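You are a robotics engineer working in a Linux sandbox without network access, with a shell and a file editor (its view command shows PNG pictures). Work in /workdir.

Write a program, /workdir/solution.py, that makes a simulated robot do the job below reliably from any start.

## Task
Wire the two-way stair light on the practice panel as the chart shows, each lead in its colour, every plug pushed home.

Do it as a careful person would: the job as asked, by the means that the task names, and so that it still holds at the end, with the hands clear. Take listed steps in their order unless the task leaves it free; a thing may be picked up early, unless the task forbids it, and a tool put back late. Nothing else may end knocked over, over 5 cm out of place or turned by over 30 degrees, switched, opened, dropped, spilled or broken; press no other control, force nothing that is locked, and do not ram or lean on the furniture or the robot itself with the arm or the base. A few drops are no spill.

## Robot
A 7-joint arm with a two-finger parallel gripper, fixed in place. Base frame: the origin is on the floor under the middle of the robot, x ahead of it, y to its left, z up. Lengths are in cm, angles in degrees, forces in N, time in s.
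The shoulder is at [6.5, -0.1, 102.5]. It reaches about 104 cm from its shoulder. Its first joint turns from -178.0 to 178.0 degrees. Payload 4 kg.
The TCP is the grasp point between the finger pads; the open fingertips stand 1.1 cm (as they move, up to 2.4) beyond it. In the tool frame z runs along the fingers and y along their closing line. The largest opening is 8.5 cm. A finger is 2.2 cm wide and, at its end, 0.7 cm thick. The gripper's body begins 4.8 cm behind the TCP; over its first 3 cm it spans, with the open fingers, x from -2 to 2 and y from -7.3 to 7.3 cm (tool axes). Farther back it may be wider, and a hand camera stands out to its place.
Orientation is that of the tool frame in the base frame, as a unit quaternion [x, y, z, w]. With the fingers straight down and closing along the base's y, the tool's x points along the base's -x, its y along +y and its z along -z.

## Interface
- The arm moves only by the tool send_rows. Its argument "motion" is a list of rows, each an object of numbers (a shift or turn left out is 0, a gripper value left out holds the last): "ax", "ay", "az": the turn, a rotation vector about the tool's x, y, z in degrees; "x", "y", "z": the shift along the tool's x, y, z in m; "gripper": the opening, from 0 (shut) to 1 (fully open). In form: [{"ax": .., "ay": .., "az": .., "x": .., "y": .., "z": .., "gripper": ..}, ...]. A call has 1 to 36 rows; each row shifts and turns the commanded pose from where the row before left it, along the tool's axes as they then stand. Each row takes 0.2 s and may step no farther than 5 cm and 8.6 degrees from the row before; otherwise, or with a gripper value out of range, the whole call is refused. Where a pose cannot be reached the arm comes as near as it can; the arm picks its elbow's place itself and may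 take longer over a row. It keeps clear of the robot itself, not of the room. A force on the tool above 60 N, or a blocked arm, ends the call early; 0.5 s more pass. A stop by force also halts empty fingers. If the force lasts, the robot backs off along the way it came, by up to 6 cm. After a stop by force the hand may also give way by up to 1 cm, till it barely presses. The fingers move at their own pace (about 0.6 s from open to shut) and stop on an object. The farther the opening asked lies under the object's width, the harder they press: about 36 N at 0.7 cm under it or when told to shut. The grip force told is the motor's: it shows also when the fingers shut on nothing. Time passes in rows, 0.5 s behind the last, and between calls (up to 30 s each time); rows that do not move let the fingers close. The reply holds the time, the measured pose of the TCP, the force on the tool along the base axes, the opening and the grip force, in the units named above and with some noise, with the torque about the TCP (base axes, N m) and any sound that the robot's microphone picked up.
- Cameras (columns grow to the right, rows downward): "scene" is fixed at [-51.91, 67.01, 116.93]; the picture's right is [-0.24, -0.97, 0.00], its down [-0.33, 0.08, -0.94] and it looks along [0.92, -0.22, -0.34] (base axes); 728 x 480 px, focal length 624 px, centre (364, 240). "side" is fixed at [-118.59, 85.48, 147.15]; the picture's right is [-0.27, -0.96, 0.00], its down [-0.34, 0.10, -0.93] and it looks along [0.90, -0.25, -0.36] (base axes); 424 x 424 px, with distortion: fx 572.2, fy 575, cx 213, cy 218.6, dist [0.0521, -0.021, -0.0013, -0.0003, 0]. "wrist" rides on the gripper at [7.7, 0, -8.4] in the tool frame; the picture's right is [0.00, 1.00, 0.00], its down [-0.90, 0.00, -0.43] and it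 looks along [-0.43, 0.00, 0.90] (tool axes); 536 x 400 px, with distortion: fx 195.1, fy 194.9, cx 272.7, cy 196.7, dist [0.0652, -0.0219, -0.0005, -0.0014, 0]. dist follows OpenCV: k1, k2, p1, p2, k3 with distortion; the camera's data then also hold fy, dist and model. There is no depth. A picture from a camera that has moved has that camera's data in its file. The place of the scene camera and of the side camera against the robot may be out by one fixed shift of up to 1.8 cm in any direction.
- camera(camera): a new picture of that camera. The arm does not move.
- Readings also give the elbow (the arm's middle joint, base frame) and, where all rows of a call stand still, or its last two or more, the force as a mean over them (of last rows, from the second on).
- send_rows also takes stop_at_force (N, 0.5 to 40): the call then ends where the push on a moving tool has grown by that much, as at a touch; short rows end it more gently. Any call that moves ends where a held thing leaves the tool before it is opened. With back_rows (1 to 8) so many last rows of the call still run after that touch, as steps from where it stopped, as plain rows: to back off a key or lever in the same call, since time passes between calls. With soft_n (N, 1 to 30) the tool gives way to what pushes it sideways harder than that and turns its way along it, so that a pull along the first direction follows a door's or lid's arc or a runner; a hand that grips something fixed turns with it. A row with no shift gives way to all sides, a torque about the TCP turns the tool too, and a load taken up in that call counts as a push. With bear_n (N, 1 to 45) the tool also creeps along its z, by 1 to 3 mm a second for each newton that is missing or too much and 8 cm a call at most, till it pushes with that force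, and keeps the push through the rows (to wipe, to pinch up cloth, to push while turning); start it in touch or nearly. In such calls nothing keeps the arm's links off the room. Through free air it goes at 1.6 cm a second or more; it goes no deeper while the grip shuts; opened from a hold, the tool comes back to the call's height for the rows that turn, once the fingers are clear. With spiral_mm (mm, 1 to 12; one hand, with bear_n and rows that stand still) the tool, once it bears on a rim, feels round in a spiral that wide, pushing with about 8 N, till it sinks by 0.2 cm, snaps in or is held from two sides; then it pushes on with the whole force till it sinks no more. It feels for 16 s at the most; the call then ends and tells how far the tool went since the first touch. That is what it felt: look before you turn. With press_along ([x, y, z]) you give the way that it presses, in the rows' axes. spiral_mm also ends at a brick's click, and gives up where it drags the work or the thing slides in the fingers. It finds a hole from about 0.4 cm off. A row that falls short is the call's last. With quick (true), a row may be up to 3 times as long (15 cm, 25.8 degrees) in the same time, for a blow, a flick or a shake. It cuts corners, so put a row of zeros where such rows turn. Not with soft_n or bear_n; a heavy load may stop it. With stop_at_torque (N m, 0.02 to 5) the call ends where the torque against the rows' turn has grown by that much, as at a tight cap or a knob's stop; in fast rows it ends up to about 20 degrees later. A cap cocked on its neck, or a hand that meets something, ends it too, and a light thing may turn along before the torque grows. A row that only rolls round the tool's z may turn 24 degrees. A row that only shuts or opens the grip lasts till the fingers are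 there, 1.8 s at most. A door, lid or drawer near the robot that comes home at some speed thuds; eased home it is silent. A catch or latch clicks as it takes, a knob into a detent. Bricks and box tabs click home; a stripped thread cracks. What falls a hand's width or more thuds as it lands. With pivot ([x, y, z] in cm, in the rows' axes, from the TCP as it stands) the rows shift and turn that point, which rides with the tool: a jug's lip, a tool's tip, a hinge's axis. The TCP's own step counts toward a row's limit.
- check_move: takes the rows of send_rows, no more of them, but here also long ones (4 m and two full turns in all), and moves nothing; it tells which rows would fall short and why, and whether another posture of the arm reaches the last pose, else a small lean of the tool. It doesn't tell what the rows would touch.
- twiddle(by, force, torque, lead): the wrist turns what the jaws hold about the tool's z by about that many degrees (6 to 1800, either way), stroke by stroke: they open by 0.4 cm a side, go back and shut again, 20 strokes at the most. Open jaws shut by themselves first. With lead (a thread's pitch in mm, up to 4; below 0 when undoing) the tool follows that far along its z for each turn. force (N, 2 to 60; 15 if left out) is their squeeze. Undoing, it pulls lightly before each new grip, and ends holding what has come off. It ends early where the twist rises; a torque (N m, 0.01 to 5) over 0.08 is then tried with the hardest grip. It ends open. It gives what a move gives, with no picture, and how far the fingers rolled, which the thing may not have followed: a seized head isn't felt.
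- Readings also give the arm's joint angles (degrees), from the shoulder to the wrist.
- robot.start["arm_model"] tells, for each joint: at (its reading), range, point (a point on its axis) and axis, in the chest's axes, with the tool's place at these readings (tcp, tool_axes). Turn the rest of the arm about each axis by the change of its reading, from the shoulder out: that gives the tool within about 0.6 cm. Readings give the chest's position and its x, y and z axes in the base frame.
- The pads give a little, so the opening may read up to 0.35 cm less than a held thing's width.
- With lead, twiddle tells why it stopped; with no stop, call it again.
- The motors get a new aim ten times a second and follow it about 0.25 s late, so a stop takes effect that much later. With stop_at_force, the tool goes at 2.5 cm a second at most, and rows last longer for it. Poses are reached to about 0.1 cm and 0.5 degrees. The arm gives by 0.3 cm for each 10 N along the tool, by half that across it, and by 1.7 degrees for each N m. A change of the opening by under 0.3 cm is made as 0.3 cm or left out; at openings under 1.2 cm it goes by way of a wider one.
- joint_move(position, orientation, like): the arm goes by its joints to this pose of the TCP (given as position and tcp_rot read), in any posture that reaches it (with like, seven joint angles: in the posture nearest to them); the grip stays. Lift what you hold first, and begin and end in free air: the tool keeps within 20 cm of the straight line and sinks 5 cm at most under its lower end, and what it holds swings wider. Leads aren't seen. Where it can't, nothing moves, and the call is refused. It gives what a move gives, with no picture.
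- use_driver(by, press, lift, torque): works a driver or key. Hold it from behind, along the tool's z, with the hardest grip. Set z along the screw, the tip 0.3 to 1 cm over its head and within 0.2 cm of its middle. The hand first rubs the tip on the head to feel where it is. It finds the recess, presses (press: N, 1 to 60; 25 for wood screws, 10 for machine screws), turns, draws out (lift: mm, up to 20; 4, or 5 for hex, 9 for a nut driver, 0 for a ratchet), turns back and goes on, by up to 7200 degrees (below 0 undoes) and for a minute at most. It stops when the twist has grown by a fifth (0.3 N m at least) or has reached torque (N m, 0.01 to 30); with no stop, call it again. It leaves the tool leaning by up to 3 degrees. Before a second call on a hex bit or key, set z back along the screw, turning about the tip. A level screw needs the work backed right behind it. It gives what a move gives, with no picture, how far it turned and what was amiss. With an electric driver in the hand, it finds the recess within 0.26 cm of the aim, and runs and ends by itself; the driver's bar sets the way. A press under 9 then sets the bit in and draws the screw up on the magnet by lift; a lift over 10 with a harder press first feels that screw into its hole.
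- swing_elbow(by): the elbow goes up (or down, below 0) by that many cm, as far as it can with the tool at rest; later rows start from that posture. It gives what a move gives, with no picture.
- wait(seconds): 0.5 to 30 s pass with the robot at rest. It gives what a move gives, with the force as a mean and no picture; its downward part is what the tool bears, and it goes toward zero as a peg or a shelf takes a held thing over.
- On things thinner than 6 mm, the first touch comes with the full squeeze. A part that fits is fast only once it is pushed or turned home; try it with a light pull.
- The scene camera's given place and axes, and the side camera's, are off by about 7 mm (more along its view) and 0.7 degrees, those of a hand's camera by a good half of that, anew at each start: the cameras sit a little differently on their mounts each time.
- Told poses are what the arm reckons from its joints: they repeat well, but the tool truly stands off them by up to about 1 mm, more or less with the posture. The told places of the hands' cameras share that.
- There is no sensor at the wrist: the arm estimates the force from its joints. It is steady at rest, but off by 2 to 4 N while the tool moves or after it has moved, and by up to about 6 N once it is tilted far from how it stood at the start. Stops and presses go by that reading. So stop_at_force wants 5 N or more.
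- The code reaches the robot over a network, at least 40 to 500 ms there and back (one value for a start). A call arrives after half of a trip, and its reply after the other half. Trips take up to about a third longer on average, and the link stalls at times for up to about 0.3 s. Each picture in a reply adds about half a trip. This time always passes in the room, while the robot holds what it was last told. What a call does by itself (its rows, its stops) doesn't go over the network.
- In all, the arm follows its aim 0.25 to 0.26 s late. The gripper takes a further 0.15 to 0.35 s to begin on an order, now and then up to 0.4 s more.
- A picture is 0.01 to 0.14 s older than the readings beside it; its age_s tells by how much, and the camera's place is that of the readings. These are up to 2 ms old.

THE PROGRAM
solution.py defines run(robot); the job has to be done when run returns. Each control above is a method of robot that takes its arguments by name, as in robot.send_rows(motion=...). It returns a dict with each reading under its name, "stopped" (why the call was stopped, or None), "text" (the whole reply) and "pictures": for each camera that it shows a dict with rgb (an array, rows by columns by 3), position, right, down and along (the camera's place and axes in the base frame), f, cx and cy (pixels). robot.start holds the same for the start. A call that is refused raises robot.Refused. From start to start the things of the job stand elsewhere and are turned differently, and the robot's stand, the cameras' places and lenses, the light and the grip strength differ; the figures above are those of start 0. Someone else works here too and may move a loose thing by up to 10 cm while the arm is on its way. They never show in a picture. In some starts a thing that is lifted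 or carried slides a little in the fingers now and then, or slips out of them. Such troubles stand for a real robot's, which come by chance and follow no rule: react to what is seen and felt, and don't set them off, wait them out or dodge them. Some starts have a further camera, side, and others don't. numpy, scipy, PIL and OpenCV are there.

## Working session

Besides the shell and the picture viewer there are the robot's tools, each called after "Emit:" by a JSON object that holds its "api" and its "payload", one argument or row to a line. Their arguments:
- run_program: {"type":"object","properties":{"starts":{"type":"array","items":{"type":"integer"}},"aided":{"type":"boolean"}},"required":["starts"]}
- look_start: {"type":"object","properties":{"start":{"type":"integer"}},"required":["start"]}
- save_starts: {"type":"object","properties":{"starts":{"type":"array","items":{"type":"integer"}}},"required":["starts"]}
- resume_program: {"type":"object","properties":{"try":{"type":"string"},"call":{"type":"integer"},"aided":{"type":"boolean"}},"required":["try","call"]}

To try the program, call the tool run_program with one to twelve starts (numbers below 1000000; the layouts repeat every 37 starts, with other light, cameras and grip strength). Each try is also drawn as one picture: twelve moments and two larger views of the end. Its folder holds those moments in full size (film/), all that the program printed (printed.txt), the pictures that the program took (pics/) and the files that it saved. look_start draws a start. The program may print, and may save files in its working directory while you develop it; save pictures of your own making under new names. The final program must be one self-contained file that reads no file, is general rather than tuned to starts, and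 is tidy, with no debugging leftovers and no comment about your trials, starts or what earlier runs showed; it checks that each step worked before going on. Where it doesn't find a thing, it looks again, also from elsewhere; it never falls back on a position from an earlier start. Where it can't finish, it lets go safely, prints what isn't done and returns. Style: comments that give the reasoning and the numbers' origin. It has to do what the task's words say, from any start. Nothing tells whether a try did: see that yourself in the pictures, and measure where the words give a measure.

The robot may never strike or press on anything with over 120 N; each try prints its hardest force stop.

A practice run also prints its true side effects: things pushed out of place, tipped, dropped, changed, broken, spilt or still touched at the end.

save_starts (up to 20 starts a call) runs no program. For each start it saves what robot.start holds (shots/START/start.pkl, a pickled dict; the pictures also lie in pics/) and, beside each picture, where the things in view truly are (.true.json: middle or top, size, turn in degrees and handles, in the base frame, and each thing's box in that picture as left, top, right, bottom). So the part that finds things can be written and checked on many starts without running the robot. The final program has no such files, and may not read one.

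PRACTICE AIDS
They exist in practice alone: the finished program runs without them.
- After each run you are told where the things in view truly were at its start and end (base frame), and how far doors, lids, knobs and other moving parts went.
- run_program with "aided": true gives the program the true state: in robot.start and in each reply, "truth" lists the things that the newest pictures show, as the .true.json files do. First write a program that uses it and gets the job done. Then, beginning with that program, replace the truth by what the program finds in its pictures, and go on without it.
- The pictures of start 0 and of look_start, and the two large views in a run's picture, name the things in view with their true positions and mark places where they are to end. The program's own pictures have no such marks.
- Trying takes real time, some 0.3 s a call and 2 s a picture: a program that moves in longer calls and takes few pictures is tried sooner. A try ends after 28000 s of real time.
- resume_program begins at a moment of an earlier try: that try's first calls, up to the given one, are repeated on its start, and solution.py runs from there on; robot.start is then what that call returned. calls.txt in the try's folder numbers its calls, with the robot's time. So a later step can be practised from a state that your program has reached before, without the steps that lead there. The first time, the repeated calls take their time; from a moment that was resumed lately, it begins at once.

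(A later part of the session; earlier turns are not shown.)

```bash
cd /workdir; cat dev/src/50_plan.py
```

```text
# ---------------------------------------------------------------- planning
Grasp = namedtuple("Grasp", "cost plug normal angle depth mirrored")
Plan = namedtuple("Plan", "grasp socket waypoints")     # waypoints: tool poses with the plug held
STAND_OFF = 6.5       # from here the hand camera sees the whole plug above the fingers
HELD = 1.3            # the opening on a plug
SHORT, LONG = 24.0, 42.0                                # the cords' lengths
# Room for the cords' arches over the panel, which the empty hand goes round.
ARCHES = np.array([[-21.0, -10.0, TABLE], [19.0, 12.0, 15.0]])


def cord_length(colour):
    return LONG if colour in ("black", "green") else SHORT


def seated_plug(socket):
    return Plug(SOCKETS[socket][2], PLACE[socket] + FRONT * UP, -UP, 1.0)


def socket_of(plug):
    """The socket that the plug's pin stands in, if any."""
    for socket in SOCKETS:
        if np.linalg.norm(plug.p - seated_plug(socket).p) < 1.1 and plug.axis[2] < -0.9:
            return socket
    return None


def stacked(poses):
    return Pose(np.array([pose.p for pose in poses]), np.array([pose.R for pose in poses]))


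def grasp_pose(grasp):
    """The tool pose that takes a plug, coming from -normal at `angle` to the pin's direction.

    The fingers' far corner reaches `depth` past the plug's axis. The middle of their end sits
    0.25 behind the plug's middle, which keeps them 0.35 over the panel when it is home.
    """
    sine, cosine = np.sin(np.radians(grasp.angle)), np.cos(np.radians(grasp.angle))
    axis = grasp.plug.axis
    normal = unit(grasp.normal - axis * (grasp.normal @ axis))
    z = cosine * axis + sine * normal
    x = (cosine * normal - sine * axis) * (-1 if grasp.mirrored else 1)
    end = grasp.plug.p - 0.25 * axis + (grasp.depth - FINGER_HALF * abs(cosine)) * normal
    return Pose(end - FINGER_END * z, np.c_[x, np.cross(z, x), z])


def in_hand(plug, pose):
    """The plug in the tool frame, once the fingers have centred it."""
    flat = np.array([1.0, 0.0, 1.0])
    return plug._replace(p=(plug.p - pose.p) @ pose.R * flat, axis=unit(plug.axis @ pose.R * flat))


def tip_of(plug):
    return plug.p + TIP * plug.axis


def holding(held, tip, R):
    """The tool pose, turned as R, that has the held plug's tip at `tip`."""
    return Pose(tip - R @ tip_of(held), R)


def backed_off(pose, distance=STAND_OFF):
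    return Pose(pose.p - distance * pose.R[:, 2], pose.R)


def hand_corners(poses, opening=OPEN):
    corners = box_corners(hand_boxes(opening))
    return poses.p[:, None, None] + np.einsum("nij,bkj->nbki", poses.R, corners)


def surroundings_distance(chart, points):
    """Distance from the chart and the wall, less what their places may be off by."""
    return np.minimum(chart_distance(chart, points) - 1.5, WALL - 4 - points[..., 0])


def box_gaps(poses, boxes, points):
    """Signed distances (box, pose, point) of points from boxes that ride on the tool."""
    local = np.einsum("nji,nkj->nki", poses.R, points - poses.p[:, None]).astype(np.float32)
    return np.array([box_distance(local, *box.astype(np.float32)) for box in boxes])


class Room:
    """What the hand must not touch, and the cords and loose plugs that it had better not."""

    def __init__(self, chart, seated, clutter):
        self.chart, self.clutter = chart, clutter         # clutter: x, y, z, weight, colour
        (x0, y0, _), (x1, y1, _) = PANEL
        rim = [(x, y, 0, 0) for x in np.linspace(x0, x1, 62) for y in (y0, y1)]
        rim += [(x, y, 0, 0) for x in (x0, x1) for y in np.linspace(y0, y1, 34)]
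        rim += [(*chart.p + chart.R @ [side * CHART_SIZE[0] / 2, up, 0], 1.0)
                for side in (-1, 1) for up in np.linspace(0, CHART_SIZE[1], 16)]
        plugs = [(*PLACE[socket] + z * UP, radius) for socket in seated
                 for z, radius in ((0.7, 0.95), (1.6, 0.95), (2.5, 0.95), (3.6, 0.6))]
        self.things = np.concatenate([FITTINGS + [0, 0, 0, 0.5], np.reshape(plugs, (-1, 4))])
        self.spheres = np.concatenate([rim, self.things])

    def clearance(self, poses, opening):
        """Room left round the hand; the fingertips may go near, its bulk has to stay off."""
        boxes = hand_boxes(opening)
        spare = np.interp(-boxes[:, 1, 2], [-2.4, -1.4, 3.3, 24], [0, 0.1, 0.4, 1.5])
        corners = hand_corners(poses, opening)
        gaps = np.minimum(solid_distance(corners), surroundings_distance(self.chart, corners)).min(2)
        others = (box_gaps(poses, boxes, self.spheres[:, :3]) - self.spheres[:, 3]).min(2).T
        return (np.minimum(gaps, others) - spare).min(1)

    def plug_clearance(self, poses, held):
        points = poses.p[:, None] + np.einsum("nij,kj->nki", poses.R, along_plug(held, [-2, -0.5, 1, 2.2]))
        things = np.linalg.norm(points[:, :, None] - self.things[:, :3], axis=-1) - self.things[:, 3]
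        return np.minimum(things.min(2), solid_distance(points)).min(1) - BODY_R

    def crowding(self, poses, opening, sweep=0.0, spare=None):
        """How much cord the hand meets on its last `sweep` cm; between the fingers it is worst."""
        clutter = self.clutter
        clutter = clutter[np.linalg.norm(clutter[:, None, :3] - poses.p[::8], axis=-1).min(1) < 16]
        if spare is not None:
            line = along_plug(spare, np.arange(-4.5, 3, 0.5))
            clutter = clutter[np.linalg.norm(clutter[:, None, :3] - line, axis=-1).min(1) > 1.15]
        reach = opening / 2 + 0.7
        boxes = np.concatenate([[[(-1.1, -reach, -3), (1.1, reach, FINGER_END)]], hand_boxes(opening)[2:-1]])
        boxes[:, 0, 2] -= sweep
        touch = np.clip(0.6 - box_gaps(poses, boxes, clutter[:, :3]) / 0.8, 0, 1)
        return np.maximum(3 * touch[0], touch.max(0)) @ clutter[:, 3]


class Planner:
    """Chooses how to take a plug and the way to carry it."""

    def __init__(self, arm, room):
        self.arm, self.room = arm, room

    def strain(self, poses):
        """A cost that rises as the joints near their ends, and is endless past them."""
        margin = self.arm.margin(*poses)
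        return np.where(margin > 3, np.maximum(14 - margin, 0) / 6, np.inf)

    def grasps(self, plug, angles, mirrored=(False,)):
        """The ways to take a plug, best first, each as deep as there is room for."""
        below = unit(-UP + plug.axis * plug.axis[2] + [0, 1e-4, 0])
        normals = [Rotation.from_rotvec(plug.axis * a, degrees=True).apply(below)
                   for a in np.arange(-180, 180, 12)]
        grasps = [Grasp(0, plug, normal, angle, 0.55, mirror)
                  for normal in normals for angle in angles for mirror in mirrored]
        poses = stacked([grasp_pose(grasp) for grasp in grasps])
        cost = np.maximum(self.strain(poses), self.strain(
            Pose(poses.p - STAND_OFF * poses.R[:, :, 2], poses.R)))
        cost[poses.R[:, 2, 2] > -0.1] = np.inf
        best = {}
        # A deeper hold resists turning better, but needs some room for errors of sight.
        for depth, room, penalty in ((0.5, 0.05, 0.9), (0.8, 0.25, 0.3), (1.1, 0.3, 0.0)):
            alive = np.nonzero(np.isfinite(cost))[0]
            if not len(alive):
                break
            poses = stacked([grasp_pose(grasps[i]._replace(depth=depth)) for i in alive])
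            clearance = self.room.clearance(poses, OPEN)
            crowding = self.room.crowding(poses, OPEN, STAND_OFF, plug)
            for i, gap, crowd in zip(alive, clearance, crowding):
                total = cost[i] + penalty + crowd + 2 * max(0.3 - gap, 0)
                if gap < room:
                    cost[i] = np.inf
                elif i not in best or total < best[i].cost:
                    best[i] = grasps[i]._replace(cost=total, depth=depth)
        return sorted(best.values(), key=lambda grasp: grasp.cost)

    def insertions(self, socket, grasp, headings):
        """What it costs to push a plug so held into the socket with each of these headings."""
        held = in_hand(grasp.plug, grasp_pose(grasp))
        poses = stacked([holding(held, PLACE[socket] - (TIP - FRONT) * UP, orient([h, 0, grasp.angle]))
                         for h in headings])
        cost = np.maximum(self.strain(poses), self.strain(Pose(poses.p + 4 * UP, poses.R)))
        cost += self.room.crowding(poses, OPEN, STAND_OFF, grasp.plug) / 3
        cost += 2 * np.maximum(0.33 - self.room.clearance(poses, OPEN), 0) * 5
        back = Pose(poses.p - 3 * poses.R[:, :, 2], poses.R)
        free = (self.room.clearance(poses, OPEN) > 0.15) & (self.room.clearance(back, OPEN) > 0.15)
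        return np.where(free, cost, np.inf)

    def carry_cost(self, grasp, waypoints, anchor):
        """The cost of a way from the grasp on; anchor is the lead's other end, if that is fixed."""
        start = grasp_pose(grasp)
        held = in_hand(grasp.plug, start)
        route = self.arm.route(waypoints, tip_of(held), 2.5, start)
        poses = stacked(route)
        strain = self.strain(poses).max()
        if np.isinf(strain) or self.room.clearance(poses, HELD).min() < 0.05:
            return np.inf
        if self.room.plug_clearance(Pose(poses.p[1:-2], poses.R[1:-2]), held).min() < 0.1:
            return np.inf
        if anchor is not None:
            # The cord needs some 4 cm to turn out of the two sleeves.
            sleeves = poses.p + poses.R @ along_plug(held, SLEEVE)
            spans = np.linalg.norm(sleeves - along_plug(anchor, SLEEVE), axis=1)
            if spans.max() > max(cord_length(anchor.colour) - 4, spans[0] + 0.5):
                return np.inf
        return strain + 0.02 * len(route) + self.room.crowding(poses, HELD, 0, grasp.plug).mean() / 2

    def lifted(self, grasp):
        pose = grasp_pose(grasp)
        if socket_of(grasp.plug):
            return Pose(pose.p + 3.0 * UP, pose.R)
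        return Pose(pose.p + 2.5 * UP - 1.0 * unit(pose.R[:, 2] * [1, 1, 0.5]), pose.R)

    def ways_to_socket(self, grasp, socket, heading, landing):
        """Ways to the socket through a gate before it. With a landing (its y), the lead's other
        plug is lifted clear of the other leads and set down there, in front of the panel."""
        lifted = self.lifted(grasp)
        held = in_hand(grasp.plug, grasp_pose(grasp))
        tip, place = lifted.p + lifted.R @ tip_of(held), PLACE[socket]
        final = orient([heading, 0, grasp.angle])
        hover = [holding(held, place + z * UP, final) for z in (2.0, 0.7)]
        upright = orient([angles_of(lifted.R)[0], 0, 0])

        def at(point, z, R):
            return holding(held, np.r_[point[:2], z], R)

        for lean in (grasp.angle, grasp.angle - 25, 10):
            R = orient([heading, 0, lean])
            if landing is not None:
                # The other plug hangs 15 below an upright plug's tip, 25 below a level one's.
                high = TABLE + 17.5 + 10 * np.sin(np.radians(grasp.angle - lean))
                gate = np.array([place[0], landing])
                for first in (lifted.R, upright):
                    yield [lifted, at(tip, high + 3, first), at(gate, high, R), at(gate, high - 4, R),
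                           at((gate + place[:2]) / 2, 5, orient([heading, 0, (lean + grasp.angle) / 2])),
                           *hover]
                continue
            for before, z in itertools.product((3.0, 8.0), (2.0, 6.0)):
                gate = at(place - before * level(heading), z, R)
                yield [lifted, at(tip, max(z, tip[2]), lifted.R), gate, *hover]
                if abs(tip[0] - place[0]) > 12:
                    front = [(tip[0] + place[0]) / 2, -11.0]
                    yield [lifted, at(tip, max(z, tip[2]), lifted.R), at(front, z + 2, orient([90, 0, 10])),
                           gate, *hover]

    def cord_side(self, grasp):
        """To which side of the hand the cord bends back: 1 for the right, -1 for the left."""
        cord = self.room.clutter[self.room.clutter[:, 4] == COLOURS.index(grasp.plug.colour)]
        local = (cord[:, :3] - along_plug(grasp.plug, -8.0))
        weight = cord[:, 3] * np.exp(-np.sum(local ** 2, 1) / 40)
        return np.sign(weight @ local @ grasp_pose(grasp).R[:, 1])

    def plans(self, plugs, sockets, anchor, landing):
        """Plans to put one of the plugs into one of the sockets, best first."""
        headings, options = np.arange(-20, 201, 10), []
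        for plug in plugs:
            grasps = self.grasps(plug, (48, 56, 64, 72, 80))[:24]
            for (rank, socket), (angle, group) in itertools.product(enumerate(sockets), [
                    (a, [g for g in grasps if g.angle == a]) for a in {g.angle for g in grasps}]):
                put = self.insertions(socket, max(group, key=lambda g: g.depth), headings)
                put += abs(headings - 90) / 70 + abs(angle - 64) / 20 + 1.5 * rank
                for grasp in group:
                    twist = abs(wrap(headings - angles_of(grasp_pose(grasp).R)[0]))
                    costs = grasp.cost + put + twist / 90 + 4 * max(0.85 - plug.quality, 0)
                    if landing is not None:
                        # The other plug comes down 4 to one side; that must not be off the panel.
                        side = self.cord_side(grasp) * np.sin(np.radians(headings))
                        costs += 4 * (abs(PLACE[socket][0] + 4 * side) > 15)
                    options += [(costs[i], grasp, socket, headings[i])
                                for i in np.argsort(costs)[:4] if np.isfinite(costs[i])]
        options.sort(key=lambda option: option[0])
        for first in range(0, min(len(options), 48), 4):
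            batch = []
            for cost, grasp, socket, heading in options[first:first + 4]:
                extra, way = min(((self.carry_cost(grasp, way, anchor), way) for way in
                                  self.ways_to_socket(grasp, socket, heading, landing)), key=lambda w: w[0])
                if np.isfinite(extra):
                    batch.append(Plan(grasp._replace(cost=cost + extra), socket, way))
            yield from sorted(batch, key=lambda plan: plan.grasp.cost)

    def free_places(self, plug, anchor):
        """Places on the table, best first, from which a plug left there is easy to take."""
        grid = np.mgrid[-38:39:2.0, -17:8:2.0, -180:180:15].reshape(3, -1).T
        # On a short, tethered cord a plug does not lie flat: the cord holds its rear up.
        tilt = 30 if anchor is not None and cord_length(plug.colour) == SHORT else 0
        axes = orient(np.c_[grid[:, 2], 0 * grid[:, 2], 0 * grid[:, 2] + 90 - tilt])[:, :, 2]
        places = np.c_[grid[:, :2], np.full(len(grid), TABLE + max(LYING, 0.1 - TIP * axes[0, 2]))]
        cost = (np.linalg.norm(places - plug.p, axis=1) / 12
                + abs(wrap(grid[:, 2] - heading_of(plug.axis))) / 70 * np.linalg.norm(plug.axis[:2]))
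        line = places[:, None] + axes[:, None] * np.array([-7, -4.5, -2, 0, 2.5])[:, None]
        good = np.all(box_distance(line, *PANEL) > ([0, 0.6, 2.5, 4, 5] if tilt else 3), 1)
        good &= (line[:, :, 1].min(1) > BENCH_FRONT + 2.5) & (np.linalg.norm(places - plug.p, axis=1) > 2.5)
        if anchor is not None:
            good &= np.linalg.norm(line[:, 1] - along_plug(anchor, SLEEVE), axis=1) < (
                cord_length(plug.colour) - 8)
        places, axes, cost, line = places[good], axes[good], cost[good], line[good]
        # The cord may turn the plug a little when it is let go, and it lands a little off.
        for off in (-20, 20):
            R = orient(np.c_[grid[good, 2] + 180 + off, 0 * cost, 0 * cost + tilt - 24])
            cost += self.strain(Pose(places + 2 * unit(places - self.arm.shoulder) + 3 * UP, R))
        clutter = self.room.clutter
        clutter = clutter[np.linalg.norm(clutter[:, :3] - plug.p, axis=1) > 2.5]
        for k, weight in enumerate((0.05, 0.15, 0.6, 0.8, 0.3)):
            near = cKDTree(line[:, k]).sparse_distance_matrix(
                cKDTree(clutter[:, :3]), 2.8, output_type="coo_matrix")
            np.add.at(cost, near.row, weight * clutter[near.col, 3] * (2.8 - near.data))
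        order = np.argsort(cost)[:min(40, np.isfinite(cost).sum())]
        return [(cost[i], plug._replace(p=places[i], axis=axes[i])) for i in order]

    def moves(self, plugs, anchor):
        """Plans, best first, to take a plug any way at all and lay it down more handily."""
        options = []
        for plug in plugs:
            grasps = [grasp._replace(depth=0.5) for grasp in
                      self.grasps(plug, (60, 75, 90, 105, 120, 135), (False, True))[:8]]
            for grasp, (cost, goal) in itertools.product(grasps, self.free_places(plug, anchor)):
                options.append((grasp.cost + cost + abs(grasp.angle - 90) / 40, grasp, goal))
        options.sort(key=lambda option: option[0])
        for cost, grasp, goal in options[:120]:
            lifted = self.lifted(grasp)
            down = grasp_pose(grasp._replace(plug=goal._replace(p=goal.p + 0.25 * UP), normal=-UP))
            if self.room.clearance(stacked([down]), OPEN)[0] < 0.1:
                continue
            for rise in (4.0, 9.0):
                way = [lifted, Pose(np.r_[lifted.p[:2], max(lifted.p[2], down.p[2] + rise)], lifted.R),
                       Pose(down.p + rise * UP, down.R), down]
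                if np.isfinite(self.carry_cost(grasp, way, anchor)):
                    yield Plan(grasp._replace(cost=cost), None, way)
                    break
```

```bash
cd /workdir; cat dev/src/30_view.py
```

```text
# ---------------------------------------------------------------- pictures
class View:
    """One picture with its camera."""

    def __init__(self, picture, tool=None, opening=OPEN):
        self.rgb = picture["rgb"]
        self.focal = np.array([picture["f"], picture.get("fy", picture["f"])])
        self.centre = np.array([picture["cx"], picture["cy"]])
        self.dist = np.array(picture.get("dist", np.zeros(5)), float)
        axes = np.stack([picture["right"], picture["down"], picture["along"]], 1)
        self.told = Pose(np.array(picture["position"], float), Rotation.from_matrix(axes).as_matrix())
        self.p, self.R = self.told
        self.tool, self.opening = tool, opening

    def place(self, mount, origin, axes):
        """Put the camera in the work frame, with its mount's error (shift, turn) taken out."""
        p, R = self.told
        self.p = (p + R @ mount[:3] - origin) @ axes
        self.R = axes.T @ R @ Rotation.from_rotvec(mount[3:], degrees=True).as_matrix()
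        return self

    def project(self, points):
        local = (points - self.p) @ self.R
        depth = np.maximum(local[..., 2], 1e-3)
        x, y = local[..., 0] / depth, local[..., 1] / depth
        k1, k2, p1, p2, _ = self.dist
        r2 = np.minimum(x * x + y * y, 3.2)    # the lens formula folds back beyond the corners
        gain = 1 + r2 * (k1 + k2 * r2)
        xy = np.clip(x * y, -2, 2)
        u = x * gain + 2 * p1 * xy + p2 * (r2 + 2 * np.minimum(x * x, r2))
        v = y * gain + 2 * p2 * xy + p1 * (r2 + 2 * np.minimum(y * y, r2))
        return np.stack([u, v], -1) * self.focal + self.centre

    def rays(self, pixels):
        flat = cv2.undistortPoints(((pixels - self.centre) / self.focal).reshape(-1, 1, 2),
                                   np.eye(3), self.dist).reshape(-1, 2)
        return unit(np.c_[flat, np.ones(len(flat))]) @ self.R.T

    def sample(self, image, points, outside=0.0):
        """The image's values where points show."""
        uv = np.clip(self.project(points), -9, 9999).astype(np.float32).reshape(-1, 2)
        padded = np.pad(uv, ((0, -len(uv) % 1024), (0, 0))).reshape(-1, 1024, 2)
        values = cv2.remap(image, padded, None, cv2.INTER_LINEAR, borderValue=outside)
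        return values.reshape(-1, *image.shape[2:])[:len(uv)].reshape(
            points.shape[:-1] + image.shape[2:])


def coloured_spots(view):
    """Middles and colours of the compact red, yellow and green spots in a picture."""
    image = cv2.GaussianBlur(view.rgb.astype(np.float32), (0, 0), 0.7)
    light = image.sum(2)
    white = np.median(image[light >= np.percentile(light, 97)], 0)
    r, g, b = (image / white).transpose(2, 0, 1)
    masks = {"red": (r - np.maximum(g, b) > 0.25 * r + 0.05) & (g - b < 0.4 * (r - b)),
             "yellow": (g - b > 0.22 * g + 0.04) & (r > 0.9 * g) & (g - b > 0.4 * (r - b)),
             "green": g - np.maximum(r, b) > 0.12 * g + 0.02}
    pixels, colours = [], []
    for colour, mask in masks.items():
        mask = cv2.morphologyEx(mask.astype(np.uint8), cv2.MORPH_CLOSE, np.ones((3, 3)))
        _, _, stats, middles = cv2.connectedComponentsWithStats(mask)
        for (_, _, width, height, area), middle in zip(stats[1:], middles[1:]):
            if 6 <= area < 900 and area > 0.4 * width * height:
                pixels.append(middle)
                colours.append(colour)
    return np.array(pixels).reshape(-1, 2), np.array(colours)


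Match = namedtuple("Match", "score origin heading sockets pixels")


def match_panel(view):
    """Find the socket grid in one picture (base frame).

    Seen on any level plane under the camera the grid keeps its shape, and its scale tells the
    panel's height. The chart's copy of it leans, so it is distorted and does not match.
    """
    best = Match(0, None, None, None, None)
    pixels, colours = coloured_spots(view)
    if len(pixels) < 6:
        return best
    rays = view.rays(pixels)
    below = rays[:, 2] < -0.1
    pixels, colours, rays = pixels[below], colours[below], rays[below]
    spots = (rays[:, 0] + 1j * rays[:, 1]) / -rays[:, 2]
    grid = GRID[:, 0] + 1j * GRID[:, 1]
    same = GRID_COLOURS[:, None] == colours
    for a, b in itertools.combinations(range(len(grid)), 2):
        i, j = np.nonzero(same[a][:, None] & same[b] & ~np.eye(len(spots), dtype=bool))
        if abs(grid[a] - grid[b]) < 8 or not len(i):
            continue
        scale = (grid[b] - grid[a]) / (spots[j] - spots[i])
        seen = grid[a] + scale[:, None] * (spots - spots[i][:, None])
        miss = np.where(same, abs(seen[:, None] - grid[:, None]), 9)
        at_table_height = abs(view.p[2] - abs(scale) - 80) < 35
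        scores = np.exp(-(miss.min(2) / 0.7) ** 2).sum(1) * at_table_height
        k = scores.argmax()
        if scores[k] > best.score:
            offset = (spots[i[k]] - grid[a] / scale[k]) * abs(scale[k])
            found = miss[k].min(1) < 0.7
            best = Match(scores[k], view.p + [offset.real, offset.imag, -abs(scale[k])],
                         -np.degrees(np.angle(scale[k])), np.nonzero(found)[0],
                         pixels[miss[k].argmin(1)[found]])
    return best


def disc_middles(view):
    """Indices and exact pixels of the sockets whose discs show whole, from their rims."""
    darkest = cv2.GaussianBlur(view.rgb.min(2).astype(np.float32), (0, 0), 0.6)
    spokes = np.array([level(a) for a in np.arange(0, 360, 10)])
    radii = np.linspace(0.55, 1.55, 34)
    model = np.c_[np.ones(len(spokes)), spokes[:, :2]]
    indices, middles = [], []
    for index, middle in enumerate(GRID.copy()):
        for _ in range(3):
            values = view.sample(darkest, middle + spokes[:, None] * radii[:, None])
            rise = np.gradient(values, axis=1)
            near = abs(np.arange(len(radii)) - rise.argmax(1)[:, None]) < 7
            weight = np.maximum(rise - rise.max(1, keepdims=True) / 2, 0) * near + 1e-9
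            rim = weight @ radii / weight.sum(1)
            trust = np.ones(len(spokes))
            for _ in range(5):
                fit = np.linalg.lstsq(model * trust[:, None], rim * trust, rcond=None)[0]
                miss = abs(model @ fit - rim)
                trust = 1 / (1 + (miss / 0.05) ** 2)
            middle[:2] += np.clip(fit[1:], -0.4, 0.4)
        contrast = np.median(values[:, -6] - values[:, 3]) / (np.median(values[:, -6]) + 1)
        if abs(fit[0] - DISC) < 0.08 and np.mean(miss < 0.06) > 0.75 and contrast > 0.3:
            indices.append(index)
            middles.append(middle)
    return np.array(indices, int), view.project(np.array(middles).reshape(-1, 3))


def calibrate(views, origin, heading):
    """Fit the hand camera's mount error and the panel's place to the sockets in all views."""
    def settle(x):
        for view in views:
            view.place(x[:6], x[6:9], turn("Z", x[9]))

    def misses(x, seen):
        settle(x)
        # The mount is told to be off by some 4 mm and 0.4 degrees.
        return np.concatenate([(view.project(GRID[which]) - pixels).ravel()
                               for view, (which, pixels) in zip(views, seen) if len(which)]
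                              + [x[:6] * 0.3])

    matches = [match_panel(view.place(np.zeros(6), np.zeros(3), np.eye(3))) for view in views]
    seen = [(m.sockets, m.pixels) if m.score > 7 else ([], []) for m in matches]
    x = np.r_[np.zeros(6), origin, heading]
    for _ in range(3):
        if sum(len(which) > 5 for which, _ in seen) < 3:
            raise Trouble("the hand camera does not see the sockets")
        x = least_squares(misses, x, args=(seen,), loss="soft_l1", f_scale=0.4).x
        error = np.median(abs(misses(x, seen)))
        seen = [disc_middles(view) for view in views]
    if error > 0.5:
        raise Trouble("the views of the sockets do not agree")
    return x[:6], x[6:9], x[9]


def chart_pose(x, y, heading):
    """The middle of the chart's foot, and its axes: to the right, up the sheet, out of it."""
    return Pose(np.array([x, y, TABLE]), turn("ZX", [heading, 90 - CHART_LEAN]))


def find_chart(views):
    """Slide and turn the chart behind the panel till its coloured dots fall on their colours."""
    places = np.mgrid[-24:24:0.7, 8:36:0.7].reshape(2, -1).T
    feet = np.c_[places, np.full(len(places), TABLE)]
    headings = np.arange(-36, 37, 2)
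    scores = np.zeros((len(headings), len(places)))
    for view in views:
        r, g, b = cv2.GaussianBlur(view.rgb.astype(np.float32), (0, 0), 1.5).transpose(2, 0, 1)
        for colour, tint in (("red", r - g), ("yellow", g - b), ("green", 2 * (g - r))):
            tint = np.clip(tint / (r + g + b + 30), 0, 0.15)
            dots = CHART_DOTS[GRID_COLOURS == colour]
            for score, heading in zip(scores, headings):
                offsets = dots @ chart_pose(0, 0, heading).R[:, :2].T
                score += view.sample(tint, feet + offsets[:, None]).sum(0)
    i, j = np.unravel_index(scores.argmax(), scores.shape)
    return chart_pose(*places[j], headings[i])


def chart_distance(chart, points):
    """Distance from the chart, taken as solid behind its sheet to cover its prop."""
    half, height = CHART_SIZE[0] / 2, CHART_SIZE[1]
    return box_distance((points - chart.p) @ chart.R, [-half, -8, -14], [half, height, 0])


def solid_distance(points):
    """Distance from the table and the panel."""
    return np.minimum(points[..., 2] - TABLE, box_distance(points, *PANEL))


def fitting_distance(points):
    return np.min(np.linalg.norm(points[..., None, :] - FITTINGS[:, :3], axis=-1) - FITTINGS[:, 3], -1)
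```

```bash
cd /workdir; cat dev/src/40_plugs.py; cat dev/rec.py dev/e6.py lg.sh build.sh
```

```text
# ---------------------------------------------------------------- plugs and cords
Plug = namedtuple("Plug", "colour p axis quality")     # axis points toward the pin


class Sight(View):
    """A placed picture of the hand camera, sorted into the leads' four colours.

    For each colour, `share` is how much of a pixel it covers, `known` is 0 where the picture
    cannot tell (own fingers, a like-coloured background, a lead of another colour in the way)
    and `inside` is the signed distance, in pixels, from the colour's outline.
    """

    def analyse(self, chart):
        height, width = self.rgb.shape[:2]
        columns, rows = np.meshgrid(np.arange(width, dtype=float), np.arange(height, dtype=float))
        rays = self.rays(np.c_[columns.ravel(), rows.ravel()]).reshape(height, width, 3)
        self.pixel_rays = rays.astype(np.float32)
        # The fingertips begin at row 216, and the linkages fall away to both sides.
        clear = rows < 212 + 0.6 * np.maximum(abs(columns - self.centre[0]) - 50, 0)

        slabs = (PANEL[:, None, None] - self.p) / np.where(rays == 0, 1e-9, rays)
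        enter, leave = slabs.min(0).max(-1), slabs.max(0).min(-1)
        on_panel = (enter < leave) & (enter > 0)
        to_table = (TABLE - self.p[2]) / np.minimum(rays[..., 2], -1e-3)
        self.range = np.where(on_panel, enter, to_table).astype(np.float32)
        hit = self.p + rays * self.range[..., None]
        on_top = on_panel & (hit[..., 2] > -0.02)
        eye, slopes = (self.p - chart.p) @ chart.R, rays @ chart.R
        sheet = eye - slopes * eye[2] / np.minimum(slopes[..., 2:], -1e-3)
        on_chart = ~on_panel & (abs(sheet[..., 0]) < CHART_SIZE[0] / 2) & (sheet[..., 1] > 0)
        clear &= ~on_chart
        on_table = ~on_panel & (abs(hit[..., 0]) < 48) & (abs(hit[..., 1] + 3) < 16)

        # Exposure and cast change, so colours count against the table's grey; the panel's
        # white is 1.75 times that.
        image = cv2.GaussianBlur(self.rgb.astype(np.float32), (0, 0), 0.6)
        plain = np.concatenate([image[on_table & clear], image[on_top & clear] / [1.75, 1.75, 1.63]])
        image /= np.median(plain if len(plain) > 500 else image[clear], 0).astype(np.float32)
        r, g, b = image.transpose(2, 0, 1)
        # Against that grey, (r - g, g - b) is (0.89, 0.03) for red, (0.26, 0.94) for yellow and
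        # (-0.5, 0.4) for green. Each mix below is 1 for its colour and 0 for the other two.
        u, v = r - g, g - b - 0.1 * on_top.astype(np.float32)
        strength = {"red": (u - 0.28 * abs(v)) / 0.88,
                    "yellow": np.minimum(v / 0.94, (v + 0.8 * u) / 1.15),
                    "green": np.minimum(0.28 * v - u, 3 * v + 0.2) / 0.61}
        self.share = {}
        for colour, value in strength.items():
            # Weighing the colour against the background's grey that is left makes shade drop out.
            value = np.maximum(value - 0.1, 0)
            grey = np.maximum(image.min(2) - 0.4 * value - 0.03, 0.02) / np.where(on_top, 1.6, 1.0)
            self.share[colour] = np.clip((value / (value + grey) - 0.15) / 0.65, 0, 1, dtype=np.float32)
        coloured = np.maximum.reduce(list(self.share.values()))
        # Brass is a faint yellow, (0.15, 0.25).
        # So are the fringes of yellow and, beside red, of green.
        fringe = cv2.dilate(np.maximum(strength["yellow"], strength["green"] + 0.2), np.ones((5, 5)))
        self.brass = (np.clip(np.minimum(v / 0.15 - 0.2, u / 0.05 + 0.3), 0, 1)
                      * np.clip((0.75 - fringe) / 0.25, 0, 1))
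        # Black plastic is 0.35 of the grey, shadows are 0.55 or more. The closing fills the
        # glint on a plug's upper face.
        around = cv2.morphologyEx(image.min(2), cv2.MORPH_CLOSE, np.ones((25, 25)))
        limit = 0.75 * np.clip(around, 0.8, np.where(on_top, 1.6, 1.0)).astype(np.float32)
        black = np.clip((limit - image.max(2)) / (limit - 0.4), 0, 1)
        self.share["black"] = cv2.morphologyEx(
            black * np.clip(1 - 3 * coloured, 0, 1), cv2.MORPH_CLOSE,
            cv2.getStructuringElement(cv2.MORPH_ELLIPSE, (5, 5)))

        gaps = np.linalg.norm(hit[on_top][:, None, :2] - GRID[:, :2], axis=-1)
        discs = {}
        for colour in COLOURS:
            discs[colour] = np.zeros_like(on_top)
            discs[colour][on_top] = gaps[:, GRID_COLOURS == colour].min(1, initial=9) < DISC + 0.25
        # Dark by themselves: the panel's sides, its row of fittings, and the floor.
        dark = (on_panel & (~on_top | (hit[..., 1] > 5.8))) | (around < 0.6)
        discs["black"] |= cv2.dilate(dark.astype(np.uint8), np.ones((5, 5))) > 0
        leads = {c: cv2.dilate(((self.share[c] > 0.5) & ~discs[c]).astype(np.uint8), np.ones((3, 3)))
                 for c in COLOURS}
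        self.known, self.inside = {}, {}
        for colour, share in self.share.items():
            hidden = np.any([leads[c] for c in COLOURS if c != colour], 0) & (share < 0.5)
            known = clear & ~discs[colour] & ~hidden
            mask = ((share > 0.33) | ~known).astype(np.uint8)    # blur makes cords faint
            inward = cv2.distanceTransform(mask, cv2.DIST_L2, 3)
            outward = cv2.distanceTransform(1 - (mask & known), cv2.DIST_L2, 3)
            self.known[colour] = known.astype(np.float32)
            self.inside[colour] = np.where(mask & known, inward - 0.8, 0.2 - outward)
        return self

    def depth_in(self, colour, points):
        """How deep (cm) points lie in the colour's outline, and whether the picture can tell."""
        distance = np.linalg.norm(points - self.p, axis=-1)
        inside, known, reach = np.moveaxis(self.sample(
            np.dstack([self.inside[colour], self.known[colour], self.range]), points), -1, 0)
        return inside * distance / self.focal[0], (known > 0.5) & (distance < reach + 0.5)


def depths(sights, colour, points):
    return map(np.array, zip(*(sight.depth_in(colour, points) for sight in sights)))


def carve(sights, colour, low, high):
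    """Cells of 0.4 cm that show in this colour from all sides, and how thick the thing is there."""
    cells = np.mgrid[tuple(slice(a, b, 1.6) for a, b in zip(low, high))].reshape(3, -1).T
    halves = np.array(list(itertools.product((-0.25, 0.25), repeat=3)))
    for size in (1.6, 0.8, 0.4):
        if size < 1.6:
            cells = (cells[:, None] + 2 * size * halves).reshape(-1, 3)
        cells = cells[(box_distance(cells, *PANEL) > 0.2 - size / 2) & (cells[:, 2] > TABLE)]
        if not len(cells):
            return cells, np.zeros(0), np.zeros(0, int)
        depth, known = depths(sights, colour, cells)
        agree = np.sum(known & (depth > 0.1 - 0.8 * size), 0)
        # One of many views may be blocked by something unforeseen, such as the lamp.
        keep = (agree >= 2) & (known.sum(0) - agree <= agree // 3)
        cells, depth, known, agree = cells[keep], depth[:, keep], known[:, keep], agree[keep]
    thickness = np.sum(known * np.clip(depth, -0.1, 0.6), 0) / (known.sum(0) + 0.3)
    return cells, thickness, np.where(known.sum(0) == agree, agree, 0)


class Outline:
    """The pixels round one place in all sights, to lay a plug's outline over."""

    # From, to and radius of body, sleeve, the cord's first straight stretch, and pin, as they
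    # look through the lens: blur rounds the body's front and fills the step behind it.
    PARTS = ((-2.0, 1.1, BODY_R), (-3.0, -2.0, 0.45), (-4.0, -3.0, 0.25), (1.1, TIP, 0.2))

    def __init__(self, sights, colour, place):
        self.colour, parts = colour, []
        # A yellow cord, blurred, looks like brass, so yellow plugs go by their shape alone.
        self.pin = 0.0 if colour == "yellow" else 0.7
        for index, sight in enumerate(sights):
            distance = np.linalg.norm(place - sight.p)
            size = distance / sight.focal[0]
            near = sight.pixel_rays @ unit(place - sight.p).astype(np.float32) > np.cos(5 / distance)
            near &= (sight.known[colour] > 0) & (sight.range > distance - 2.5)
            # Only pixels on or beside the plug can steer the fit; the rest are thinned out.
            close = (sight.inside[colour] * size > -0.5) | (sight.brass > 0.2)
            sparse = np.zeros_like(near)
            sparse[::2, ::2] = True
            near &= close | sparse
            n = near.sum()
            parts.append((sight.pixel_rays[near], np.tile(sight.p, (n, 1)),
                          np.c_[sight.share[colour][near], sight.brass[near]], np.full(n, size),
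                          np.where(close[near], size, 2 * size), np.full(n, index)))
        self.rays, self.eyes, self.shown, self.size, self.side, self.sight = map(
            np.concatenate, zip(*parts))
        self.eyes -= self.rays * np.sum((self.eyes - place) * self.rays, 1, keepdims=True)
        self.moments = np.cross(self.eyes, self.rays)

    def beyond(self, p, axis):
        """How far each pixel's ray passes outside the plastic and outside the pin."""
        sine = self.rays @ axis
        cosine = np.sqrt(np.maximum(1 - sine * sine, 1e-6))
        across = abs(self.moments @ axis - self.rays @ np.cross(axis, p)) / cosine
        offset = self.eyes - p
        along = (offset @ axis - sine * np.einsum("ij,ij->i", offset, self.rays)) / cosine
        flat, gaps = np.maximum(abs(sine), 0.15), []
        for rear, front, radius in self.PARTS:
            # A cylinder shows as a band with half an ellipse at each end.
            past = abs(along - (rear + front) / 2 * cosine) - (front - rear) / 2 * cosine
            x = np.maximum(past, 0) / flat
            rim = np.sqrt(x * x + across * across) + 1e-9
            end = (rim - radius) * rim / np.sqrt((x / flat) ** 2 + across * across + 1e-12)
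            gaps.append(np.where(past > 0, end, np.maximum(across - radius, past - radius * flat)))
        return np.min(gaps[:3], 0), gaps[3]

    def cover(self, p, axis):
        plastic, pin = (0.5 - 0.5 * np.tanh(gap / self.size) for gap in self.beyond(p, axis))
        return np.c_[plastic, self.pin * pin * (1 - plastic)]

    def gain(self, p, axis):
        """The area that the plug explains, less the area it wrongly claims."""
        cover = self.cover(p, axis)
        return self.side ** 2 @ (cover * (2 * self.shown - cover)) @ [1, 3]

    def fit(self, p, axis, rounds=14, height=None):
        sideways = np.linalg.svd(axis[None])[2][1:]

        def plug(x):
            return p + x[:3], unit(axis + x[3:] @ sideways / 2)

        def misses(x):
            at, toward = plug(x - 1)
            flat = [] if height is None else [20 * (at[2] - height), 40 * toward[2]]
            return np.r_[((self.cover(at, toward) - self.shown) * self.side[:, None]).ravel(),
                         5 * sunk(at, toward), 0.03 * (x - 1), flat]

        return plug(least_squares(misses, np.ones(5), diff_step=0.01, max_nfev=rounds, xtol=2e-3).x - 1)

    def settle(self, p, axis):
        """Fit closely; a plug that may as well lie flat on the table or the panel does so."""
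        free = self.fit(p, axis)
        height = LYING + (TABLE if free[0][2] < -1 else 0)
        if abs(free[0][2] - height) < 0.6 and abs(free[1][2]) < 0.3:
            flat = self.fit(*free, height=height)
            if self.gain(*flat) > 0.94 * self.gain(*free):
                return flat
        return free

    def judge(self, p, axis, others=()):
        """A plug fills its outline in at least two views, has a pin, and is bare round about.

        Pixels that other plugs explain do not count: rays to two real plugs also cross in the air.
        """
        cover, area = self.cover(p, axis), self.side ** 2
        for other in others:
            if np.linalg.norm(other.p - p) < 15:
                area = area * (np.minimum(*self.beyond(other.p, other.axis)) > 0.15)
        if np.sum(np.bincount(self.sight, area * cover[:, 0] * self.shown[:, 0], 1) > 1.3) < 2:
            return Plug(self.colour, p, axis, 0.0)
        filled, pin = (area @ (cover * self.shown) + [0, 0.05]) / (area @ cover ** 2 + [0, 0.1])
        margin = area * (abs(self.beyond(p, axis)[0] - 0.5) < 0.2)
        spill = margin @ self.shown[:, 0] / (margin.sum() + 1e-9)
        return Plug(self.colour, p, axis, min(filled, 1) - spill + 0.4 * min(pin, 0.6) - 0.24)


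def sunk(p, axis):
    """How deep a plug's tip, body and sleeve would lie in the table or the panel."""
    points = p[..., None, :] + axis[..., None, :] * np.array([TIP, FRONT, REAR, SLEEVE])[:, None]
    radius = np.array([0.1, 0.6, 0.6, 0.3]) * np.linalg.norm(axis[..., None, :2], axis=-1)
    depth = np.maximum(radius - solid_distance(points), 0)
    # A pin may stand in a socket.
    over = np.linalg.norm(points[..., 0, None, :2] - GRID[:, :2], axis=-1).min(-1) < 0.6
    depth[..., 0] *= ~over
    return depth


def sphere(n):
    """n directions, evenly spread (the sunflower pattern)."""
    z = np.linspace(-1, 1, n)
    around = np.arange(n) * np.pi * (3 - np.sqrt(5))
    return np.c_[np.sqrt(1 - z * z)[:, None] * np.c_[np.cos(around), np.sin(around)], z]


def plug_at(sights, colour, place):
    """The pixels round a thick spot, and the plug (middle, axis) that best explains them."""
    axes = sphere(400)
    steps = np.arange(-4.8, 4.9, 0.4)
    depth, known = depths(sights, colour, place + axes[:, None] * steps[:, None])
    scores, shifts = [], np.arange(-1.2, 1.7, 0.4)
    for shift in shifts:
        s = steps - shift
        # Thick along the body, thin along the cord, and nothing beyond the pin.
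        want = np.interp(s, [REAR - 0.3, REAR + 0.6, FRONT - 0.6, FRONT], [0.25, 0.6, 0.6, 0.0])
        fits = np.where(s < FRONT, np.minimum(depth - want, 0), 0.4 * np.minimum(-depth, 0))
        fits = np.where(known, np.maximum(fits, -0.6), -0.1) * (abs(s + 0.3) < 3.6)
        scores.append(fits.sum((0, 2)) - 3 * np.maximum(
            sunk(place + shift * axes, axes).max(1) - 0.3, 0) * len(sights))
    scores = np.array(scores)
    outline, guesses = Outline(sights, colour, place), []
    for _ in range(3):
        i, j = np.unravel_index(scores.argmax(), scores.shape)
        guesses.append(outline.fit(place + shifts[i] * axes[j], axes[j], 7))
        scores[:, axes @ axes[j] > 0.75] = -1e9
    p, axis = max(guesses, key=lambda guess: outline.gain(*guess))
    both_ways = (p, axis), outline.fit(p + (FRONT + REAR) * axis, -axis, 7)
    return outline, outline.settle(*max(both_ways, key=lambda guess: outline.gain(*guess)))


def along_plug(plug, stations):
    return plug.p + np.multiply.outer(stations, plug.axis)


def find_plugs(sights, colour, cells, thickness, fixed=()):
    """All plugs of a colour among carved cells, but for those known to be fixed in sockets."""
    body = np.linspace(REAR, FRONT, 7)

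    def away_from(plug, points, gap):
        return np.linalg.norm(points[:, None] - along_plug(plug, body), axis=-1).min(1) > gap

    spots = cells[np.argsort(-thickness)][:np.sum(thickness > 0.3)]
    spots = spots[(solid_distance(spots) > 0.3) & (fitting_distance(spots) > 0.3)]
    for plug in fixed:
        spots = spots[away_from(plug, spots, 1.1)]
    guesses = []
    while len(spots) and len(guesses) < 20:
        outline, pose = plug_at(sights, colour, spots[0])
        spots = spots[np.linalg.norm(spots - spots[0], axis=1) > 1.3]
        guesses.append((outline, pose))
        plug = outline.judge(*pose)
        if plug.quality > 0.8:
            spots = spots[away_from(plug, spots, 1.4)]
    plugs = list(fixed)
    for outline, pose in sorted(guesses, key=lambda guess: -guess[0].gain(*guess[1])):
        plug = outline.judge(*pose, plugs)
        if plug.quality > 0.55 and all(away_from(other, plug.p[None], 0.9)[0] for other in plugs):
            plugs.append(plug)
    return plugs[len(fixed):]




# ================= development harness =================
import pickle, time, traceback
np.set_printoptions(precision=2, suppress=True, linewidth=200)
OUT=open('out.txt','w'); T0=time.time()
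def P(*a): print(*a,file=OUT,flush=True)
class Rec:
    def __init__(s,robot):
        s._r=robot; s.start=robot.start; s.Refused=robot.Refused; s.n=0; s.f=open('rec.pkl','wb'); s.dump('start',{},robot.start); s.truth=robot.start.get('truth')
    def dump(s,name,kw,rep):
        r=dict(rep)
        if r.get('pictures'): r['pictures']={c:{**p,'rgb':cv2.imencode('.png',p['rgb'])[1]} for c,p in r['pictures'].items()}
        pickle.dump((name,kw,r),s.f); s.f.flush()
    def __getattr__(s,name):
        def call(**kw):
            s.n+=1
            try: rep=getattr(s._r,name)(**kw)
            except s.Refused as e:
                P('  #%d'%s.n,name,'REFUSED',e); s.dump(name,kw,{'refused':str(e)}); raise
            s.dump(name,kw,rep); s.truth=rep.get('truth',s.truth)
            if 'position' in rep:
                extra=[l for l in rep['text'].splitlines() if 'heard' in l or 'since the' in l]
                P('  #%d'%s.n,name[:5],len(kw.get('motion',[])),{k:v for k,v in kw.items() if k in('bear_n','stop_at_force')} or '','t',rep['t'],'p',rep['position'],'F',rep['contact_force'],'w',rep['grip_width'],'q',[round(v) for v in rep['joint angles']],*extra,(rep['stopped'] or '')[:90])
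            elif name=='check_move': P('  #%d'%s.n,'check',rep['text'][:200])
            else: P('  #%d'%s.n,name,kw,'real %.0f'%(time.time()-T0))
            return rep
        return call
def fmt(x):
    if isinstance(x,Plug): return '%s%s%s q%.2f'%(x.colour[0],x.p.round(1),x.axis,x.quality)
    if isinstance(x,Plan):
        g=x.grasp; return 'c%.1f %s a%d d%.1f m%d pick%s -> %s %s %s n%d'%(g.cost,fmt(g.plug),g.angle,g.depth,g.mirrored,angles_of(grasp_pose(g).R).round(),x.socket,x.waypoints[-1].p.round(1),angles_of(x.waypoints[-1].R).round(),len(x.waypoints))
    if isinstance(x,list): return '['+' | '.join(fmt(y) for y in x)+']'
    if isinstance(x,float): return '%.2f'%x
    return str(x)
REC=[None]
def log(*a): P('@%d %.0fs'%(REC[0].n if REC[0] else 0,time.time()-T0),*[fmt(x) for x in a])
_take_in=Job.take_in
def take_in(self,sights,colours,centre,radius):
    if REC[0]:
        pickle.dump(dict(views=[dict(rgb=cv2.imencode('.png',v.rgb)[1],focal=v.focal,centre=v.centre,dist=v.dist,told=tuple(v.told),p=v.p,R=v.R) for v in sights],colours=colours,centre=centre,radius=radius,seated=self.seated,chart=tuple(self.chart),origin=self.arm.origin,axes=self.arm.axes,mount=self.mount,clutter=self.clutter,loose={c:[tuple(p) for p in l] for c,l in self.loose.items()},reading={k:v for k,v in self.arm.reading.items() if k not in('pictures',)}),open('look%03d.pkl'%REC[0].n,'wb'))
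    r=_take_in(self,sights,colours,centre,radius)
    if radius>50: log('all',r)
    return r
Job.take_in=take_in
_run=run
def run(robot):
    REC[0]=Rec(robot)
    try: _run(REC[0])
    except Exception: P(traceback.format_exc()); print('CRASH')
LEADS=[LEADS[0],LEADS[3],LEADS[4]]
def carry(self,held,waypoints):
    if len(waypoints)<7: return self.arm.move(waypoints,tip_of(held),2.5)
    for i,w in enumerate(waypoints):
        self.arm.move([w],tip_of(held),2.5)
        if i>=1: self.robot.camera(camera='scene'); log('wp',w.p+w.R@tip_of(held),angles_of(w.R))
Job.carry=carry
#!/bin/bash
# lg.sh run from to [pattern to drop]
awk -v a=${2:-0} -v b=${3:-9999} '/^@/{n=substr($1,2)+0; if(n>=a&&n<=b)print} /^Trace|Error/{print}' /workdir/runs/$1/out.txt | grep -v "${4:-refit\|gripped}" | sed -E 's/ +/ /g; s/\[ /[/g; s/ \]/]/g; s/^(@[0-9]+) [0-9]+s/\1/; s/; the commanded.*//; s/the arm was stopped: stopped //; s/-0\. /0 /g; s/\. / /g; s/\.\]/]/g' | cut -c1-${W:-210}
cd /workdir; cat dev/src/*.py dev/rec.py $1 > solution.py; python -m py_compile solution.py
```

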